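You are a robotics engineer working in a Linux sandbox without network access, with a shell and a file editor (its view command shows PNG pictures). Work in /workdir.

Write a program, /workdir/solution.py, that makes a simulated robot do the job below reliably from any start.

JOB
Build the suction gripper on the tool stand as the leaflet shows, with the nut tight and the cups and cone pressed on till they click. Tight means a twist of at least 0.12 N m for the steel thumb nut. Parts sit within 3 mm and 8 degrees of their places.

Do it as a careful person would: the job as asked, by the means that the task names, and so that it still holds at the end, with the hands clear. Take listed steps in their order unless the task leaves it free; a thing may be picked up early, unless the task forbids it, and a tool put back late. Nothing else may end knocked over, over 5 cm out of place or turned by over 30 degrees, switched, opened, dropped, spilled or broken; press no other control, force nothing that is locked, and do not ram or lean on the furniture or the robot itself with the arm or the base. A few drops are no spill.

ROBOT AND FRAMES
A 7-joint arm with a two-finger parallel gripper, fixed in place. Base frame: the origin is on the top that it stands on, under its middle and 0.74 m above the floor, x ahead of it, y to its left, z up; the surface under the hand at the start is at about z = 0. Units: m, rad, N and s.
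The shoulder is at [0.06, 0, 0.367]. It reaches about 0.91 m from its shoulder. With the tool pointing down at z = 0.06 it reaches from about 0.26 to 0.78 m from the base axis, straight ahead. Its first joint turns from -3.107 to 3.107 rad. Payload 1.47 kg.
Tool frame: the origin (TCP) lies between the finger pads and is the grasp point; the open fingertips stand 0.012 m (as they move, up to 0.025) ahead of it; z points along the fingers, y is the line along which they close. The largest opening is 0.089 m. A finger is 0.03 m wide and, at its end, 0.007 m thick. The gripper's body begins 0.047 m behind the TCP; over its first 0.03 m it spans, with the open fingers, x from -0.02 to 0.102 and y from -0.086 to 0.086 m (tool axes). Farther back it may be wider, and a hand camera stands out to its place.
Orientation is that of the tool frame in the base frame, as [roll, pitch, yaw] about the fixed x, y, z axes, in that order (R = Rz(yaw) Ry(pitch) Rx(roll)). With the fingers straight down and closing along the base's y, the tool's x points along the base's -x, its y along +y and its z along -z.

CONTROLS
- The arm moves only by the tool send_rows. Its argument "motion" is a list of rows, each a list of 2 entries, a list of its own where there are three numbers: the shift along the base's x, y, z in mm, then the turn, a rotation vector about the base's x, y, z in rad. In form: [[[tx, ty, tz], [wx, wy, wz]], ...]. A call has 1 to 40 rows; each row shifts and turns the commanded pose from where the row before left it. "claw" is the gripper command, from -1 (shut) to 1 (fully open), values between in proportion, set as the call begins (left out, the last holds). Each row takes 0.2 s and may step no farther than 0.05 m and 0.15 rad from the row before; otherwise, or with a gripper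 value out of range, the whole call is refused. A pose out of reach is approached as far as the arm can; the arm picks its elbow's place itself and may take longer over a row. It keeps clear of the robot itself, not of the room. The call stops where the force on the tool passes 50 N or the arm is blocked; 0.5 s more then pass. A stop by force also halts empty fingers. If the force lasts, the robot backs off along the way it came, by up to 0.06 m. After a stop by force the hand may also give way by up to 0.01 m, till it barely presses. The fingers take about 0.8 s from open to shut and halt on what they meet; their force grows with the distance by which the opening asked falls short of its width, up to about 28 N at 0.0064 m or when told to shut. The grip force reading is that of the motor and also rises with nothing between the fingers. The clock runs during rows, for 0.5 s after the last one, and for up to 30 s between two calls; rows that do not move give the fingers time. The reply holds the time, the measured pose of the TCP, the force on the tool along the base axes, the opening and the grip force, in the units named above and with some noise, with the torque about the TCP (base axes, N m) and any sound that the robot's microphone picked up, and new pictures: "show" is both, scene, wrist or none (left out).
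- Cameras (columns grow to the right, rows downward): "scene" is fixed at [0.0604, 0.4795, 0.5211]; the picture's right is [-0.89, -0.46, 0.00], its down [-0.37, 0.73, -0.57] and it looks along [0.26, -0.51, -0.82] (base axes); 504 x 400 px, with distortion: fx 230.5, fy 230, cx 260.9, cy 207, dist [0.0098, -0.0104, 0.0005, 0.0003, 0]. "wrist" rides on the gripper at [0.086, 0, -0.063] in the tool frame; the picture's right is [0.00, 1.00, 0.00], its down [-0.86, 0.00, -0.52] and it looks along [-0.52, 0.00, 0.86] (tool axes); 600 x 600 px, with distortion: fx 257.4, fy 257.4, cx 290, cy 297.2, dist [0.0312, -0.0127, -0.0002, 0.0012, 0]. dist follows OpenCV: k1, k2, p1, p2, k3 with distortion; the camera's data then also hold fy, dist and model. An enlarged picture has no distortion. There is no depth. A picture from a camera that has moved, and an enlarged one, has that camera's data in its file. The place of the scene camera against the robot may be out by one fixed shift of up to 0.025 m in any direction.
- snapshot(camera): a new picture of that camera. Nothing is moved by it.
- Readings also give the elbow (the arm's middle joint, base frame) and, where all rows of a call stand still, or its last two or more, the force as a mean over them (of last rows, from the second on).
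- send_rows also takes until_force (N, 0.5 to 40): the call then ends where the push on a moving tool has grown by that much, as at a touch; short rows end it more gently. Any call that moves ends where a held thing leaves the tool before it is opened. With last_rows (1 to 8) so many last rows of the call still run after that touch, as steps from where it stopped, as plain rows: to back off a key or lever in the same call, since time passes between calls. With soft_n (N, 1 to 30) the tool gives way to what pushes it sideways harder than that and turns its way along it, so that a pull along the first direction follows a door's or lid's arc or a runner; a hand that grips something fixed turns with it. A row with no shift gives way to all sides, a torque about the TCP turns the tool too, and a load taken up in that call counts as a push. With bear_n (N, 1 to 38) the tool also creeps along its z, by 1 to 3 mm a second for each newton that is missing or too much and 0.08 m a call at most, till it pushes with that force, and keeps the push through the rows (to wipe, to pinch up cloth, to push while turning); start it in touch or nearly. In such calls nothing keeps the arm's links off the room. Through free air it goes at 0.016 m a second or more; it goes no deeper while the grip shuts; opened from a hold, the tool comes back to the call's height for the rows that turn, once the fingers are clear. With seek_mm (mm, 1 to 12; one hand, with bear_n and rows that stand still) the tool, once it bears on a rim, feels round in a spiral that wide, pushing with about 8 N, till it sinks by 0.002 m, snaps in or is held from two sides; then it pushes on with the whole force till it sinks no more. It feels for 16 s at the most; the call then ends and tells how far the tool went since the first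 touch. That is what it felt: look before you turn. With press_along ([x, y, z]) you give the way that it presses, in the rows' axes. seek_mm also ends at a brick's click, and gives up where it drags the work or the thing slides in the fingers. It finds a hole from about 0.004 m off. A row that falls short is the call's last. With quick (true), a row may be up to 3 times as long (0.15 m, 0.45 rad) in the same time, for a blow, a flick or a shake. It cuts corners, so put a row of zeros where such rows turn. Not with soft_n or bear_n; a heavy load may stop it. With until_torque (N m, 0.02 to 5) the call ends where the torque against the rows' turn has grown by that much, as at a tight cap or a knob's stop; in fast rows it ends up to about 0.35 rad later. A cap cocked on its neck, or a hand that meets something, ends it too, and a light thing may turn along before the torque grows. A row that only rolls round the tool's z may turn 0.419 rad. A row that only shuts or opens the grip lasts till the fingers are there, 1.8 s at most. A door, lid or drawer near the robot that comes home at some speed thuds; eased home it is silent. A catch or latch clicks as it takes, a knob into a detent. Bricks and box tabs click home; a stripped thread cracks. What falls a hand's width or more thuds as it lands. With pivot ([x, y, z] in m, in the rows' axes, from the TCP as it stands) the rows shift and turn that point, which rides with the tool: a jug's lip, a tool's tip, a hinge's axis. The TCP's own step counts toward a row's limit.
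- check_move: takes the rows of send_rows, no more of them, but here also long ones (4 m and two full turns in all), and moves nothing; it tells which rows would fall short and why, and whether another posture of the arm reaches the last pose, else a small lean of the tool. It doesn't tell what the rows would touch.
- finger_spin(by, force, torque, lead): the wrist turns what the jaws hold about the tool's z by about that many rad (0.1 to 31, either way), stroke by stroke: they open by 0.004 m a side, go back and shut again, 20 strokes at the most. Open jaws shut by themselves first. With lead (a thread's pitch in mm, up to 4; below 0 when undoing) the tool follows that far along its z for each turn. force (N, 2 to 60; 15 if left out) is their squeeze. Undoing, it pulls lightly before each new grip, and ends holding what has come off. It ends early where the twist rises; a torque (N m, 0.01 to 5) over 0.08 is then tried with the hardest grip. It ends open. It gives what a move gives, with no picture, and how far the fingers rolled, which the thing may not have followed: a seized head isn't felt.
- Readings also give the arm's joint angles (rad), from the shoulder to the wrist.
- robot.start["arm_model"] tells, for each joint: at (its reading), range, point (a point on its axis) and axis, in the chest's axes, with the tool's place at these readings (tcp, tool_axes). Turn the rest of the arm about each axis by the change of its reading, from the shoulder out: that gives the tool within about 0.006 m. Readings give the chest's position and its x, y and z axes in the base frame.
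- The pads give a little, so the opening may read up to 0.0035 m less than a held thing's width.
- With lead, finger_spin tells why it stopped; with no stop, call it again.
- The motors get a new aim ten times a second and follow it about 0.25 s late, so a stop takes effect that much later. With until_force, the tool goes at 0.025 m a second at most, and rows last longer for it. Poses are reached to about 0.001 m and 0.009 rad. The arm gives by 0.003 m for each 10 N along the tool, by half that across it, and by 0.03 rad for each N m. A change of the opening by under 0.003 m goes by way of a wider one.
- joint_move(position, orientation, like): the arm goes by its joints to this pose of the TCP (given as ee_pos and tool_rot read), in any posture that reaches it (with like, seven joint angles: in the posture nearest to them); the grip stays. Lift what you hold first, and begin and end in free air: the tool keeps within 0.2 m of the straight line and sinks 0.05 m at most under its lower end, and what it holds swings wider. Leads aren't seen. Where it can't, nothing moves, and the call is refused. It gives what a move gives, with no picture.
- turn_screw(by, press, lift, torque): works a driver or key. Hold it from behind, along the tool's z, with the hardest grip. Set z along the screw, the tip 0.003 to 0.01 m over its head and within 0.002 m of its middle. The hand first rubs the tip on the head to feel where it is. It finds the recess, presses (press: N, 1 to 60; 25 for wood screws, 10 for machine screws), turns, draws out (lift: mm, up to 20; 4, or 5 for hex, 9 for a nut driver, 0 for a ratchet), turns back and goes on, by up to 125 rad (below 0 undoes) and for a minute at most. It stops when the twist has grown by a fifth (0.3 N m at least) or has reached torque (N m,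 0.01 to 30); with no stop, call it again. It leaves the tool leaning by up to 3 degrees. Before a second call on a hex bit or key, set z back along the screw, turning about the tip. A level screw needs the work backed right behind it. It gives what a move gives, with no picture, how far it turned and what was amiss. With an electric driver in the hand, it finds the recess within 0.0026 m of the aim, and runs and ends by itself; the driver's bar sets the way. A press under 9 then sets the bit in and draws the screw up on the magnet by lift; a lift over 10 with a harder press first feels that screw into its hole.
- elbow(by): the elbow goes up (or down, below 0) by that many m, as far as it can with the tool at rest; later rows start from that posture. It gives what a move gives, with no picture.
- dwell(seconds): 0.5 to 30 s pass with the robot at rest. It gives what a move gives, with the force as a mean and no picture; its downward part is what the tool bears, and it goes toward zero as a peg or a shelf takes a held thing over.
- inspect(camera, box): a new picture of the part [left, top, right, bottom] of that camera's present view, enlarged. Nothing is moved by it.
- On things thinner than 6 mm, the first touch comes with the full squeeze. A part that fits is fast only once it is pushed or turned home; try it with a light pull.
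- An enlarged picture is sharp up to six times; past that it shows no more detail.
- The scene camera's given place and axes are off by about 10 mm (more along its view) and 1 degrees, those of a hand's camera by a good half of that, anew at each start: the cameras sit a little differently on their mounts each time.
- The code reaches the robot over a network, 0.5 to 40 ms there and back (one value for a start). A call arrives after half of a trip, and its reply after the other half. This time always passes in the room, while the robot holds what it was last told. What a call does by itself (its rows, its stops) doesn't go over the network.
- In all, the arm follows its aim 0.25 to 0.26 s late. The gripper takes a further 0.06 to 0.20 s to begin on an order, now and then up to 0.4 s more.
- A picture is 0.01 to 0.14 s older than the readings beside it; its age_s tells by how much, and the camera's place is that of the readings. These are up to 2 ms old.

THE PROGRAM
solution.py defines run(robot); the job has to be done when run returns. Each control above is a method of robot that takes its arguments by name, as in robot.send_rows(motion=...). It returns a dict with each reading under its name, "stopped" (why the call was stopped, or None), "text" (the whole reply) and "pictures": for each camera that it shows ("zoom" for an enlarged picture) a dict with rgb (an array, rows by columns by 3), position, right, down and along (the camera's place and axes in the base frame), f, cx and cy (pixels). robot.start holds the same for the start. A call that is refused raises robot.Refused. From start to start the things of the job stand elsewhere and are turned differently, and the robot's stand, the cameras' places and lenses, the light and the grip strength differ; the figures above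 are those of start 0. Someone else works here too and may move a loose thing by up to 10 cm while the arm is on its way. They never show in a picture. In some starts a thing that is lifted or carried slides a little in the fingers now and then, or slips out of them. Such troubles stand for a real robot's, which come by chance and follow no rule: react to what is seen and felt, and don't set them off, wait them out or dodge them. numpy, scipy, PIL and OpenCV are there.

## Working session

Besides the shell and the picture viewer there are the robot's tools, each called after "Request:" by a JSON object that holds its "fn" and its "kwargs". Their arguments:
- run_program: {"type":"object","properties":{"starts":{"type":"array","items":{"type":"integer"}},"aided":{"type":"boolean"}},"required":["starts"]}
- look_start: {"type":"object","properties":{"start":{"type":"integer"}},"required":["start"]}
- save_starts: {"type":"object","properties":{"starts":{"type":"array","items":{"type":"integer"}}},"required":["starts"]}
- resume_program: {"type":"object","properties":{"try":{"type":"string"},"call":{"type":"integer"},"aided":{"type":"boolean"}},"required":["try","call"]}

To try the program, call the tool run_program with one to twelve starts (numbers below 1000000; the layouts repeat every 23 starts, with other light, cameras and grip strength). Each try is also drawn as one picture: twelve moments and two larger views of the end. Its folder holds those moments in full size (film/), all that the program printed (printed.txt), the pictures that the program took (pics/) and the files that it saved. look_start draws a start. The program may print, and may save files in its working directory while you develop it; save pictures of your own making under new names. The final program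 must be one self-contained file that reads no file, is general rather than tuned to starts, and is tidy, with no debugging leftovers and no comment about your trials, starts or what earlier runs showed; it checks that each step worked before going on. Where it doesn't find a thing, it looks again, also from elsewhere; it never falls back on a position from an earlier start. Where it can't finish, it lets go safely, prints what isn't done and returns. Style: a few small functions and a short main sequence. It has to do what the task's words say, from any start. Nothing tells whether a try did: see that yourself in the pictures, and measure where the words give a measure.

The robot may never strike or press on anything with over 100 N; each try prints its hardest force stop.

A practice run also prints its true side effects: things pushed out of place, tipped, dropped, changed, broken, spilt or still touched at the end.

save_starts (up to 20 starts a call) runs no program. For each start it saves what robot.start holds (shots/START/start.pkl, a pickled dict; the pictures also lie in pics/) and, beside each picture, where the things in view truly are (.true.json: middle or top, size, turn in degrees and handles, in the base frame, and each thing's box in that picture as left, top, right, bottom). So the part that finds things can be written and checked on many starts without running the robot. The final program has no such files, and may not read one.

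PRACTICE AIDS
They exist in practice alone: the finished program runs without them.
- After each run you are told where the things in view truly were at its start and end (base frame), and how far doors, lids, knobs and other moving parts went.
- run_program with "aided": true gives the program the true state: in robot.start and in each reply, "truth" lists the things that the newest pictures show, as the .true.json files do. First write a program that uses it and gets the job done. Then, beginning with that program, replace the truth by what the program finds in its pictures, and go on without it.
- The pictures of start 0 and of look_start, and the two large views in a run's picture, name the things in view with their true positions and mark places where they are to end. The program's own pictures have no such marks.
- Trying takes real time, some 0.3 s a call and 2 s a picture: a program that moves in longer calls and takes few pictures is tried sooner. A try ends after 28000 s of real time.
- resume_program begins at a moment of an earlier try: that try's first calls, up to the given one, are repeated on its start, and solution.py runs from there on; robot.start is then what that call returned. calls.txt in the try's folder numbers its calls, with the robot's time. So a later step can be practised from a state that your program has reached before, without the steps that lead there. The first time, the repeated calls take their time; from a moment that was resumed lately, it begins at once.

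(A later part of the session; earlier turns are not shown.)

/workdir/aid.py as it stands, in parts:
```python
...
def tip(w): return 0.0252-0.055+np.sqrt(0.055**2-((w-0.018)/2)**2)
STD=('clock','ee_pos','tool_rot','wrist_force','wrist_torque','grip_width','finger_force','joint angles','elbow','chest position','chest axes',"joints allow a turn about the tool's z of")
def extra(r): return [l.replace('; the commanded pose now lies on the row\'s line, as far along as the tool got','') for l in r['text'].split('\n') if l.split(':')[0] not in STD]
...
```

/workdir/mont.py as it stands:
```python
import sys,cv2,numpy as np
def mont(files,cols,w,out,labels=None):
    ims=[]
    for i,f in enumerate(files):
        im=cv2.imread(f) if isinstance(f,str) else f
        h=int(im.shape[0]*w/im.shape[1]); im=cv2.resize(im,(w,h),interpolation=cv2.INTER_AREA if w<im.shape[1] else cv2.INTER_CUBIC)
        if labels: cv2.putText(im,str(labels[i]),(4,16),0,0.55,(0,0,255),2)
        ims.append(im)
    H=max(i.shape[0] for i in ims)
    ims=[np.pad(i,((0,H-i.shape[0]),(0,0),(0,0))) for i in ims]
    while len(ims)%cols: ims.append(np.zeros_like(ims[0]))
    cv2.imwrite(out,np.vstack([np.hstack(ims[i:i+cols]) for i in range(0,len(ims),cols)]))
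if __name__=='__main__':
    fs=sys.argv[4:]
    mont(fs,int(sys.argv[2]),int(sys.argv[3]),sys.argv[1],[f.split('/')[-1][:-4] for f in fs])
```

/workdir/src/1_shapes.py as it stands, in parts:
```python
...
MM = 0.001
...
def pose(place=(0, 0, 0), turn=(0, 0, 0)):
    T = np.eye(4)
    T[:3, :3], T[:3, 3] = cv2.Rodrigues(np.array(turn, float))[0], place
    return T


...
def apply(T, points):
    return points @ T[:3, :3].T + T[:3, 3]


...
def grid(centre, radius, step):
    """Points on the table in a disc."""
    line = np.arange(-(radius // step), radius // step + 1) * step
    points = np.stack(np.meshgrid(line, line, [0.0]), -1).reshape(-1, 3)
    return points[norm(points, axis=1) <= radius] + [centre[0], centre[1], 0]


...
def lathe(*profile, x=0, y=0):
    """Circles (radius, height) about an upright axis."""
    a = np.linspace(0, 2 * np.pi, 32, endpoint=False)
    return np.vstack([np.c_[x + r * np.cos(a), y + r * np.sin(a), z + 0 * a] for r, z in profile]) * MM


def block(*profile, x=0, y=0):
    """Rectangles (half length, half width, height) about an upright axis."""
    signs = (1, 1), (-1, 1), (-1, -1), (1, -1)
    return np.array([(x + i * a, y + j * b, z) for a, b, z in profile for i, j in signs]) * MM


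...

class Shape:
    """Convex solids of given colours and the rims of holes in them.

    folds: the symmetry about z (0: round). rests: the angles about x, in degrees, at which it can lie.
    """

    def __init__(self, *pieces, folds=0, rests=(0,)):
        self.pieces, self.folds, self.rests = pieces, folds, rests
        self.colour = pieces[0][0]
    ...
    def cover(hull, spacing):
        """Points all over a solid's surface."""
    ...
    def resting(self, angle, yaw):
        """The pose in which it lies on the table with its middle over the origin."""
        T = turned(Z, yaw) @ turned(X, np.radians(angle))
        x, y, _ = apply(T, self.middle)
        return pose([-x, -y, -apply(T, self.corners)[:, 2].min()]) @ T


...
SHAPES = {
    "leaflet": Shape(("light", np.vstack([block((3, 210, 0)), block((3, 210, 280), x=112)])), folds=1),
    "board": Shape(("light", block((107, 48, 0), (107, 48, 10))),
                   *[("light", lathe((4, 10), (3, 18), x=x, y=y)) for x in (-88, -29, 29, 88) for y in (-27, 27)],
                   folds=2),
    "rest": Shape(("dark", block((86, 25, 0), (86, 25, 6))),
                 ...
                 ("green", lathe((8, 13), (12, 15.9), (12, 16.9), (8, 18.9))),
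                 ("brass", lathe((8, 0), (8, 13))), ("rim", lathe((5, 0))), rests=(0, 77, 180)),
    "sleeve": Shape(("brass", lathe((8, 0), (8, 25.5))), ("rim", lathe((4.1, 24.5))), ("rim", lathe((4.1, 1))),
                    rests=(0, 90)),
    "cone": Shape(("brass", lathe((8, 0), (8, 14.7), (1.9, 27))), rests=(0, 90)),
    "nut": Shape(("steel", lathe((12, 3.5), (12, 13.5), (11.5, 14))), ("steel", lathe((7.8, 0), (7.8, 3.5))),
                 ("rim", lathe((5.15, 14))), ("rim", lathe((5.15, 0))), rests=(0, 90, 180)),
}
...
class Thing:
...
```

View /workdir/view/a.png

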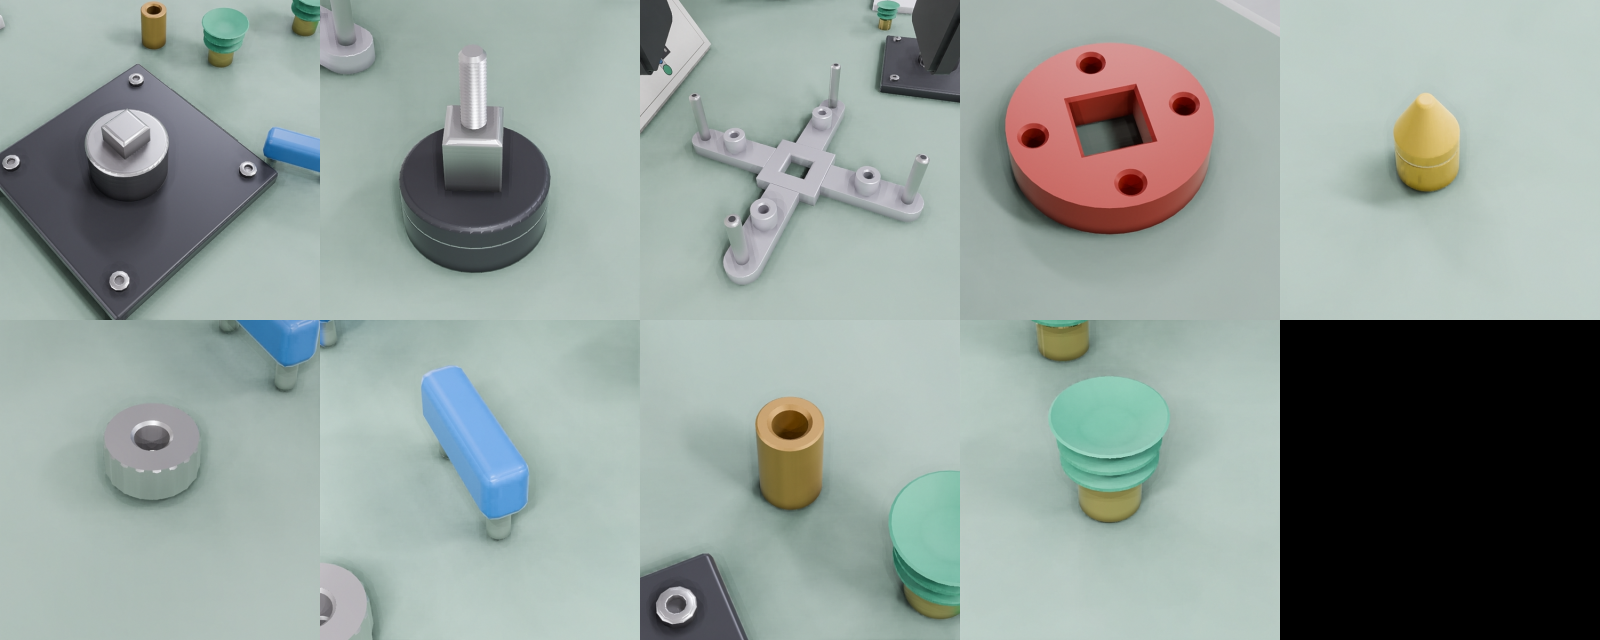

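```bash
cd /workdir && python3 - <<'E'
import re
s=open('src/1_shapes.py').read()
s=s.replace('''    "nut": Shape(("steel", lathe((12, 3.5), (12, 13.5), (11.5, 14))), ("steel", lathe((7.8, 0), (7.8, 3.5))),
                 ("rim", lathe((5.15, 14))), ("rim", lathe((5.15, 0))), rests=(0, 90, 180)),''','''    "nut": Shape(("grey", lathe((12, 13.5), (11.5, 14))), ("steel", lathe((12, 3.5), (12, 13.5))),
                 ("steel", lathe((7.8, 0), (7.8, 3.5))), *rims((4.15, 13), (4.15, 1)), rests=(0, 90, 180)),''')
s=s.replace('''("rim", lathe((4.1, 24.5))), ("rim", lathe((4.1, 1))),
                    rests=(0, 90)),''','''*rims((4.1, 24.5), (4.1, 1)), rests=(0, 90)),''')
s=s.replace('''("rim", lathe((5, 0))), rests''','''*rims((4.1, 1)), rests''')
s=s.replace('''class Shape:''','''def rims(*circles):
    return [("rim", lathe(circle)) for circle in circles]


class Shape:''')
open('src/1_shapes.py','w').write(s)
E
cat > src/2_vision.py <<'E'
# ---------------------------------------------------------------- pictures

def blur(image, sigma):
    return cv2.GaussianBlur(np.float32(image), (0, 0), sigma)


def ramp(value, zero, one):
    return np.clip((value - zero) / (one - zero), 0, 1)


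def sample(image, uv):
    """The image at a two-dimensional array of pixel places."""
    return cv2.remap(image, np.float32(uv), None, cv2.INTER_LINEAR, borderMode=cv2.BORDER_REPLICATE)


def white_balance(rgb):
    """Gains that give the table's pale green mat its usual colour."""
    r, g, b = blur(rgb, 2).transpose(2, 0, 1)
    green = 2 * g - r - b
    pale = (g > 90) & (green < 45) & (abs(r - b) < 25)
    mat = pale & (green > np.percentile(green[pale], 97) - 9)
    r, g, b = (np.median(c[mat]) for c in (r, g, b))
    return np.float32([(g - 15) / r, 1, (g - 8) / b])


class View:
    """A picture without distortion, with its camera, its colour classes and the pixels that can be trusted."""

    def __init__(self, picture, gains, mount):
        rgb, self.f = picture["rgb"], picture["f"]
        self.centre = np.array([picture["cx"], picture["cy"]]) - 0.5
        if "dist" in picture:
            K = np.array([[self.f, 0, self.centre[0]], [0, self.f, self.centre[1]], [0, 0, 1]])
            rgb = cv2.undistort(rgb, K, np.array(picture["dist"]))
        axes = Rotation.from_matrix(np.c_[picture["right"], picture["down"], picture["along"]])
        self.given, self.mount = pose(picture["position"], axes.as_rotvec()), mount
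        self.rgb = blur(rgb * gains, 0.8).clip(0, 255)
        self.lab = cv2.cvtColor(self.rgb / 255, cv2.COLOR_RGB2Lab) * np.float32([1, 2, 2])
        self.colours = self.classes(blur(self.rgb, 0.8))
        self.hide([])

    @staticmethod
    def classes(rgb):
        g = rgb[..., 1]
        r, b = rgb[..., 0] - g, rgb[..., 2] - g
        c = {"green": ramp(r, -26, -36) * ramp(b, 6, -2), "blue": ramp(b, 12, 22) * ramp(r, 0, -10),
             "brass": ramp(b, -12, -22) * ramp(r, -12, -4), "red": ramp(r, 14, 28) * ramp(b + r / 2, -4, 6)}
        plain = 1 - np.max(list(c.values()), axis=0)
        c["mat"] = plain * ramp(r + b, -9, -15) * ramp(abs(r - b + 7), 20, 14)
        c["grey"] = plain - c["mat"]
        level = np.median(g[c["mat"] >= min(0.9, c["mat"].max())])
        c["dark"], c["light"] = c["grey"] * ramp(g / level, 0.8, 0.65), c["grey"] * ramp(g / level, 0.45, 0.6)
        c["steel"] = plain
        return c

    @property
    def T(self):
        return self.given @ self.mount

    def pixels(self, points):
        C = apply(inv(self.T), points)
        return C[..., :2] / C[..., 2:].clip(0.01) * self.f + self.centre

    def scale(self, point):
        """Pixels per metre there."""
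        return self.f / max(apply(inv(self.T), point)[2], 0.01)

    def hide(self, solids):
        """Trusts all but the border and what these convex solids cover."""
        clear = np.zeros(self.rgb.shape[:2], np.float32)
        clear[3:-3, 3:-3] = 1
        for points in solids:
            points = points[apply(inv(self.T), points)[:, 2] > 0.01]
            if len(points):
                cv2.fillConvexPoly(clear, cv2.convexHull(np.int32(self.pixels(points))), 0)
        self.clear, self.layers = clear, {}

    def shows(self, points):
        return self.at(self.clear, points) > 0.5

    def at(self, image, points):
        u, v = np.int32(self.pixels(points).clip(0, np.array(image.shape[1::-1]) - 1).round()).T
        return image[v, u]

    def evidence(self, shrink):
        """At a smaller size: layers for a nearby edge in each of 8 directions, then one for each colour."""
        if shrink not in self.layers:
            def small(image):
                return cv2.resize(image, None, fx=1 / shrink, fy=1 / shrink, interpolation=cv2.INTER_AREA)
            gy, gx = np.gradient(small(self.lab), axis=(0, 1))
            xx, yy, xy = (gx * gx).sum(2), (gy * gy).sum(2), (gx * gy).sum(2)
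            strength, angle = (xx + yy) / (xx + yy + 12), np.arctan2(2 * xy, xx - yy) / 2
            layers = [blur(cv2.dilate(strength * np.cos(angle - k * np.pi / 8) ** 8, np.ones((3, 3))), 0.8)
                      for k in range(8)]
            layers = np.array(layers + [small(np.float32(c)) for c in self.colours.values()])
            clear = small(self.clear) > 0.9
            self.layers[shrink] = np.where(clear, layers, 0.3).astype(np.float32)
        return self.layers[shrink]

    def outline(self, shape, T, count):
        """A shape's edges here: points, their pixels, outward normals and inner colours."""
        points, tangents, colours = shape.outline(inv(self.T) @ T, count)
        uv = self.pixels(apply(T, points))
        along = self.pixels(apply(T, points + tangents * MM)) - uv
        return apply(T, points), uv, along[:, ::-1] * [1, -1] / (norm(along, axis=1)[:, None] + 1e-9), colours

    def nearest_edges(self, uv, normals, reach):
        """How many pixels along each normal the likeliest edge lies, and how clear it is (0 to 1)."""
        steps = np.arange(-int(2.5 * reach) - 2, int(2.5 * reach) + 3)
        line, side = uv[:, None] + normals[:, None] * steps[:, None], normals[:, None, ::-1] * [1, -1]
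        left, middle, right = (sample(self.lab, line + k * side) for k in (-1, 0, 1))
        profile = (left + middle + right) / 3
        slope = norm(profile[:, 2:] - profile[:, :-2], axis=2)
        a, b, c, steps = slope[:, :-2], slope[:, 1:-1], slope[:, 2:], steps[2:-2]
        clarity = ((b >= a) & (b > c)) * b ** 2 / (b ** 2 + 3 * ((right - left)[:, 2:-2] ** 2).sum(2) + 9)
        best = np.arange(len(uv)), (clarity * b / (b + 8) * np.exp(-0.5 * (steps / reach) ** 2)).argmax(1)
        a, b, c = a[best], b[best], c[best]
        return steps[best[1]] + np.clip(0.5 * (a - c) / (a - 2 * b + c - 1e-9), -0.5, 0.5), clarity[best]


# ---------------------------------------------------------------- finding things

def misfit(view, thing, reach):
    """For each edge point: the point, the way across the line of sight to the edge seen, how far, a weight."""
    points, uv, normals, _ = view.outline(thing.shape, thing.T, 200 + 25 * len(thing.shape.pieces))
    scale = view.scale(thing.middle)
    reach = max(1.2, reach * scale)
    offset, clarity = view.nearest_edges(uv, normals, reach)
    C = apply(inv(view.T), points)
    ways = np.c_[normals, -(normals * C[:, :2]).sum(1) / C[:, 2]] @ view.T[:3, :3].T
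    weight = clarity * view.shows(points) / (1 + (offset / (0.7 * reach)) ** 2)
    return points, ways, offset * C[:, 2] / view.f, weight


def refine(views, thing, slack, axes=np.eye(3), reach=2 * MM):
    """Moves a thing's outline onto the edges seen.

    slack tells how far it may be off along (mm) and about (degrees) the given axes.
    """
    thing, moved = Thing(thing.kind, thing.T), np.zeros(6)
    slack = np.array(slack) * np.repeat([MM, np.pi / 180], 3)
    for reach in np.geomspace(reach, 0.3 * MM, 7):
        H, g = np.eye(6), -moved
        for view in views:
            points, ways, error, weight = misfit(view, thing, reach)
            J = np.c_[ways @ axes, np.cross(points - thing.middle, ways) @ axes] * slack
            weight = weight / (0.8 * MM) ** 2
            H, g = H + J.T @ (J * weight[:, None]), g + J.T @ (weight * error)
        step = np.linalg.solve(H, g)
        moved += step
        shift, turn = (step * slack).reshape(2, 3) @ axes.T
        thing.T = pose(thing.middle + shift, turn) @ pose(-thing.middle) @ thing.T
    thing.score = agreement(views, thing)
    return thing


def agreement(views, thing):
    """How well edges and colours bear the thing out, from 0 to 1."""
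    edges, colour, seen = [], [], []
    for view in views:
        points, uv, normals, colours = view.outline(thing.shape, thing.T, 300)
        scale, shown = view.scale(thing.middle), view.shows(points)
        reach = 0.8 + scale * max(0.3 * MM, thing.shape.radius / 150)
        offset, clarity = view.nearest_edges(uv, normals, reach)
        edges += list((clarity * np.exp(-0.5 * (offset / reach) ** 2))[shown])
        seen.append(shown.mean())
        for name in set(colours) - {"rim", "steel"}:
            inside = sample(view.colours[name], (uv - normals * (2 * reach + MM * scale))[None])[0]
            colour += list(inside[shown & (colours == name)])
    return np.mean(edges) * np.mean(colour or [0.8]) ** 0.5 * ramp(max(seen), 0.1, 0.5) if edges else 0.0


def match(views, shape, T, places, tolerance):
    """A rough score of the shape at T, shifted to each of the places."""
    edges, colour = [], []
    for view in views:
        points, _, normals, colours = view.outline(shape, T, 70 + 8 * len(shape.pieces))
        shrink = int(np.clip(round(view.scale(points[0]) * tolerance / 1.6), 1, 10))
        layers, names = view.evidence(shrink), list(view.colours)
        uv = np.float32((view.pixels(points + places[:, None]) + 0.5) / shrink)
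        painted = ~np.isin(colours, ("rim", "steel"))
        directions = np.int32((np.arctan2(normals[:, 1], normals[:, 0]) * 8 / np.pi).round()) % 8
        paints = np.int32([8 + names.index(name) for name in colours[painted]])
        for found, layer, where in ((edges, directions, uv), (colour, paints, (uv - 2.5 * normals)[:, painted])):
            where = np.int32(where).clip(0, np.array(layers.shape[:0:-1]) - 1)
            found.append(layers[layer, where[..., 1], where[..., 0]])
    colour = np.hstack(colour)
    return np.hstack(edges).mean(1) * (colour.mean(1) if colour.size else 0.8) ** 0.5


def guesses(views, kind, places, tolerance):
    """The best rough poses of a kind of thing among places that lie close together, for each way it can rest."""
    shape, centre = SHAPES[kind], places.mean(0)
    for angle in shape.rests:
        folds = shape.folds if angle % 180 == 0 else 1
        yaws = np.arange(0, 2 * np.pi / folds, 2.5 * tolerance / shape.radius) if folds else [0.0]
        poses = [shape.resting(angle, yaw) for yaw in yaws]
        scores = np.array([match(views, shape, pose(centre) @ T, places - centre, tolerance) for T in poses])
        for _ in range(4):
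            i, j = np.unravel_index(scores.argmax(), scores.shape)
            if scores[i, j] > 0.33:
                yield Thing(kind, pose(places[j]) @ poses[i], scores[i, j])
            scores[:, norm((places - places[j])[:, :2], axis=1) < shape.radius] = 0


def find(views, kind, centre, radius, heights=(0,), allowed=None):
    """All things of a kind that the views show on the table within a disc."""
    shape = SHAPES[kind]
    tolerance = max(1.6 * MM, shape.radius / 22)
    places = grid(centre, radius, 1.4 * tolerance)
    if allowed:
        places = places[allowed(places)]
    for view in views:
        share = blur(view.colours[shape.colour] * view.clear, min(20, 0.3 * shape.radius * view.scale(centre)))
        places = places[view.at(share, places + shape.middle[2] * Z) > 0.25]
    _, group = np.unique(((places - centre) / (0.3 * views[0].T[2, 3])).round(), axis=0, return_inverse=True)
    rough = [guess for k in np.unique(group)
             for guess in guesses(views, kind, np.vstack([places[group == k] + h * Z for h in heights]), tolerance)]
    rough = [a for a in rough
             if not any(norm(a.middle - b.middle) < shape.radius and a.score < 0.8 * b.score for b in rough)]
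    slack = (20, 20, 3, 2, 2, 20) if len(views) > 1 else (20, 20, 0.5, 0, 0, 20)
    return [refine(views, guess, slack, reach=1.2 * tolerance) for guess in best_first(rough)[:16]]


def best_first(things):
    return sorted(things, key=lambda thing: -thing.score)


E
cat > dev.py <<'E'
import glob,pickle,time,sys,json
for f in sorted(glob.glob('/workdir/src/[1-9]*.py')): exec(compile(open(f).read(),f,'exec'))
from mont import mont
np.set_printoptions(precision=4,suppress=True,linewidth=180)
def overlay(v,things,label=True,k=1,flip=False):
    im=cv2.resize(np.uint8(v.rgb[...,::-1]*(0.6+0.4*v.clear[...,None])),None,fx=k,fy=k)
    for t in things:
        if not v.shows(t.skin).any(): continue
        p,uv,n,c=v.outline(t.shape,t.T,200)
        for u in uv: cv2.circle(im,tuple(np.int32(((u+.5)*k-.5)*16)),10,(255,0,255),-1,cv2.LINE_AA,4)
        if label: cv2.putText(im,'%s%d %.2f'%(t.kind[:3],round(np.degrees(t.lean)),t.score),tuple(np.int32(v.pixels(t.middle)*k+[8,-12])),0,.45,(0,255,255),1,cv2.LINE_AA)
    return im
E
cat > t7.py <<'E'
from dev import *
ims=[]
for s in (1,5,14):
    o=pickle.load(open(f'runs/008_start{s}/survey.pkl','rb'))
    P=[p for r in o for k,p in r['pictures'].items() if k!='scene']
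    g=white_balance(P[1]['rgb']); print(g)
    v=View(P[1],g,np.eye(4)); t=time.time(); L=best_first(find([v],'leaflet',np.array([.3,0,0]),.8)); print(time.time()-t,[(l.score,l.T[:3,3]) for l in L[:3]]); ims.append(overlay(v,L[:1]))
    zs=[View(p,g,np.eye(4)) for p in P if 'dist' not in p]; v=max(zs,key=lambda v:v.colours['blue'].sum()+v.colours['green'].sum() if v.colours['blue'].mean()<.02 else 0)
    c=v.T[:3,3]-v.T[:3,2]*v.T[2,3]/v.T[2,2]; A=[]
    for k in list(SHAPES)[1:]:
        t=time.time(); F=best_first(find([v],k,c,.35)); print(k,round(time.time()-t,1),[(round(np.degrees(f.lean)),round(float(f.score),2)) for f in F[:9]]); A+=[f for f in F if f.score>.35]
    B=[]
    for a in best_first(A):
        if not any(norm(a.middle-b.middle)<.02 for b in B): B.append(a)
    ims.append(overlay(v,B))
mont(ims[::2]+ims[1::2],3,600,'view/a.png')
E
python3 t7.py
```

```text
[0.9916 1.     0.9971]
3.185378074645996 [(np.float64(0.387762875681027), array([ 0.0913,  0.2279, -0.0005])), (np.float64(0.38447790493954936), array([-0.2073, -0.3552,  0.0019])), (np.float64(0.3613416041122268), array([-0.1457,  0.0742,  0.0055]))]
board 1.7 [(0, 0.68), (0, 0.62), (0, 0.34)]
rest 0.5 [(0, 0.68), (0, 0.28), (0, 0.23)]
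stand 0.4 []
cross 1.2 []
adapter 5.9 [(90, 0.39), (113, 0.39), (90, 0.38), (90, 0.36), (113, 0.36), (113, 0.35), (113, 0.34), (90, 0.33), (90, 0.32)]
manifold 0.0 []
bridge 0.4 [(0, 0.78), (0, 0.71), (180, 0.63), (0, 0.63), (180, 0.57), (90, 0.49)]
cup 0.2 [(0, 0.87), (0, 0.67), (0, 0.65), (0, 0.61)]
sleeve 0.1 [(90, 0.76), (0, 0.62), (0, 0.56), (90, 0.49), (90, 0.3)]
cone 0.1 [(0, 0.71), (90, 0.69), (90, 0.61), (90, 0.48), (0, 0.42), (90, 0.36)]
nut 3.2 [(0, 0.46), (90, 0.46), (0, 0.46), (90, 0.44), (90, 0.44), (0, 0.44), (90, 0.42), (0, 0.42), (90, 0.39)]
[0.9828 1.     0.9827]
3.290592908859253 [(np.float64(0.5417809017017698), array([ 0.321 , -0.3099,  0.    ])), (np.float64(0.5266239676092588), array([-0.0802,  0.5729, -0.0002])), (np.float64(0.44531877968827555), array([-0.0864, -0.1623,  0.0032]))]
board 1.2 [(0, 0.57)]
rest 0.6 [(0, 0.69)]
stand 0.5 [(0, 0.8), (0, 0.35)]
cross 0.9 []
adapter 6.5 [(0, 0.71), (113, 0.55), (113, 0.31), (113, 0.3), (90, 0.3), (113, 0.29), (113, 0.28), (113, 0.27), (113, 0.26)]
manifold 0.1 [(180, 0.43), (0, 0.37)]
bridge 0.5 [(0, 0.9), (0, 0.89), (0, 0.83), (0, 0.68), (180, 0.63), (180, 0.63), (180, 0.56)]
cup 0.3 [(0, 0.84), (0, 0.62), (180, 0.57), (0, 0.51), (77, 0.45), (77, 0.3)]
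sleeve 0.1 [(0, 0.82), (0, 0.79), (0, 0.78), (90, 0.52), (90, 0.37), (0, 0.35), (0, 0.34)]
cone 0.2 [(0, 0.78), (0, 0.75), (90, 0.7), (0, 0.55), (90, 0.54), (0, 0.5), (0, 0.5), (90, 0.37)]
nut 2.7 [(90, 0.51), (90, 0.51), (90, 0.49), (90, 0.45), (0, 0.43), (90, 0.43), (0, 0.43), (90, 0.43), (0, 0.4)]
[0.9516 1.     1.001 ]
3.0190138816833496 [(np.float64(0.6150881393803053), array([ 0.0421, -0.6101, -0.0005])), (np.float64(0.4555635094095166), array([ 0.2885,  0.4691, -0.0003])), (np.float64(0.4421776186850868), array([-0.4245, -0.066 , -0.0075]))]
board 1.1 [(0, 0.78), (0, 0.78)]
rest 0.6 [(0, 0.78), (0, 0.38), (0, 0.37)]
stand 0.5 [(0, 0.78), (0, 0.39)]
cross 0.8 []
adapter 6.9 [(90, 0.36), (113, 0.36), (90, 0.35), (113, 0.34), (113, 0.34), (90, 0.33), (90, 0.32), (113, 0.32), (90, 0.31)]
manifold 0.2 [(180, 0.77), (180, 0.76), (0, 0.64)]
bridge 0.4 [(0, 0.89), (0, 0.87), (0, 0.87), (0, 0.85), (180, 0.63)]
cup 0.3 [(0, 0.66), (0, 0.65), (0, 0.65), (0, 0.64), (77, 0.32), (77, 0.31), (77, 0.31)]
sleeve 0.1 [(0, 0.91), (0, 0.85), (0, 0.84), (0, 0.81), (90, 0.48)]
cone 0.1 [(0, 0.96), (0, 0.75), (0, 0.72), (0, 0.71), (90, 0.69), (90, 0.61)]
nut 2.2 [(90, 0.54), (0, 0.51), (90, 0.49), (0, 0.42), (90, 0.42), (0, 0.41), (0, 0.41), (0, 0.39), (90, 0.37)]
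```

View /workdir/view/a.png

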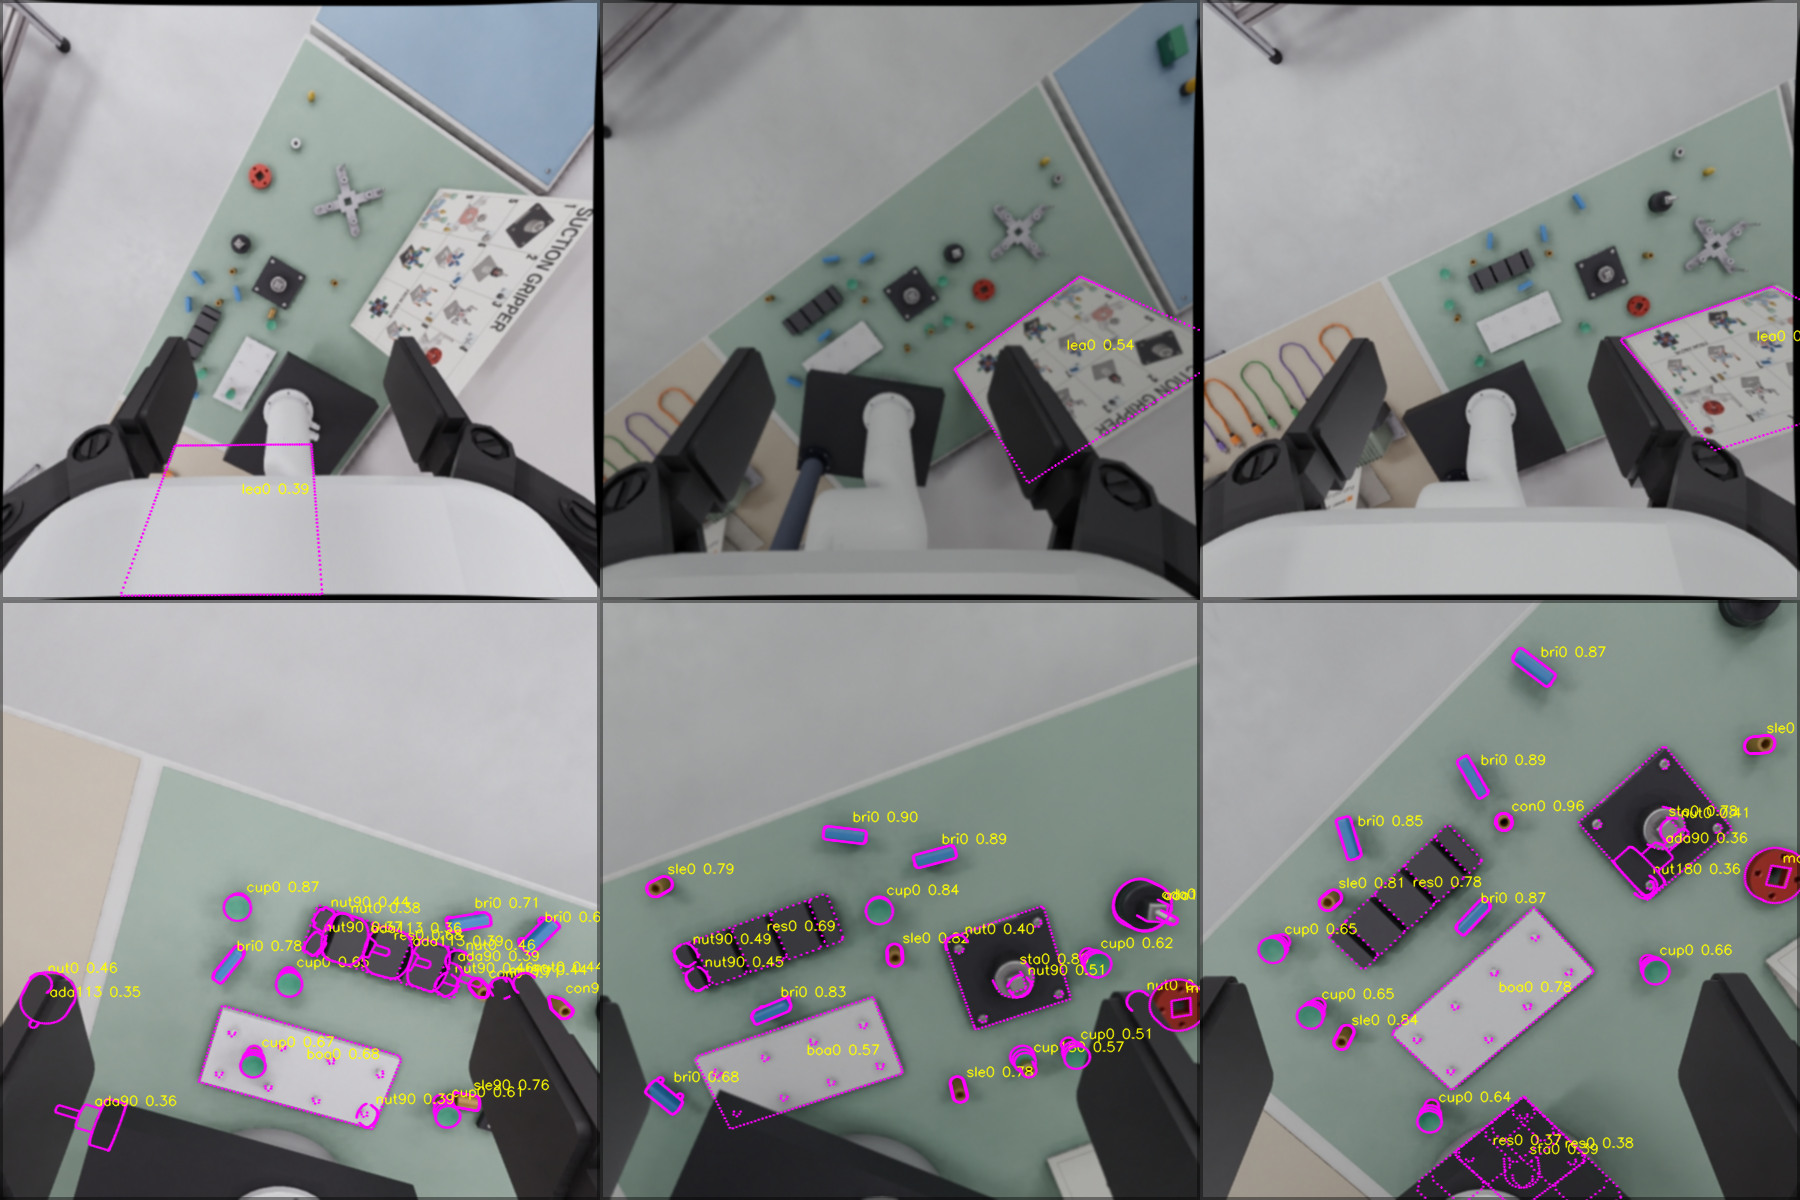

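```bash
cd /workdir && sed -n '/^def run/,$p' runs/008_start1/solution.py; cat > t8.py <<'E'
from dev import *
R=[]
for s in range(23):
    st=pickle.load(open(f'shots/{s}/start.pkl','rb')); x,y,z=st['ee_pos']; R.append((s,round(np.hypot(x-.06,y),2),round(np.degrees(np.arctan2(y,x-.06))),round(z,2),round(st['joint angles'][6],1)))
print(' '.join('%d:(%.2f %d %.2f %.1f)'%r for r in R))
ims=[]
for s in (0,1,2,4,7,9,11,13,17,20,21,22):
    st=pickle.load(open(f'shots/{s}/start.pkl','rb')); v=View(st['pictures']['scene'],np.float32([1,1,1]),np.eye(4))
    SHAPES['robot']=Shape(('dark',block((142,170,65),(142,170,100),x=2,y=50)),('dark',lathe((28,100),(28,400),x=-100,y=170)))
    ims.append(overlay(v,[Thing('robot',np.eye(4))],False))
mont(ims,4,400,'view/a.png')
E
python3 t8.py
```

```text
def run(robot):
    a=Arm(robot); K=Kin(robot.start); out=[]
    def jm(p,R):
        q=K.ik(p,R); a.jm(p,R,like=list(q)); a.p=np.array(p,float);a.R=R
    def high(az,r=0.42,z=0.45,tilt=0.3):
        R=Rz(az)@Rv([0,-tilt,0])@Rz(np.pi)@DOWN; jm([0.06+r*np.cos(az),r*np.sin(az),z],R); return a.go(a.p,show='wrist')
    P=np.array([t['centre'] for t in robot.start['truth']]); az=np.arctan2(P[:,1],P[:,0]-0.06)
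    a0=np.arctan2(a.p[1],a.p[0]-0.06)
    a.go(a.p+[0,0,0.45-a.p[2]])
    r=high(a0,0.36,0.6,0.35); out.append(r)
    for t in np.linspace(az.min()+0.2,az.max()-0.2,3):
        r=high(t); out.append(r)
        for b in([40,40,340,340],[260,40,560,340],[150,150,450,450]): out.append(robot.inspect(camera='wrist',box=b))
    pickle.dump([robot.start]+out,open('survey.pkl','wb'))
0:(0.35 43 0.30 -2.4) 1:(0.48 -60 0.34 2.1) 2:(0.35 -75 0.31 1.8) 3:(0.40 -3 0.31 2.3) 4:(0.34 -42 0.35 2.3) 5:(0.37 9 0.32 -2.4) 6:(0.31 -42 0.31 2.4) 7:(0.41 -27 0.35 2.6) 8:(0.41 -35 0.35 2.5) 9:(0.48 -38 0.29 2.5) 10:(0.37 -61 0.32 2.1) 11:(0.40 57 0.33 -2.2) 12:(0.47 78 0.28 -1.8) 13:(0.40 9 0.27 -2.5) 14:(0.43 -25 0.33 2.7) 15:(0.41 9 0.31 -2.5) 16:(0.41 69 0.36 -2.0) 17:(0.50 -91 0.29 1.5) 18:(0.41 -26 0.34 2.6) 19:(0.35 -84 0.32 1.6) 20:(0.40 16 0.30 -2.7) 21:(0.35 -51 0.36 2.2) 22:(0.54 -99 0.35 1.4)
```

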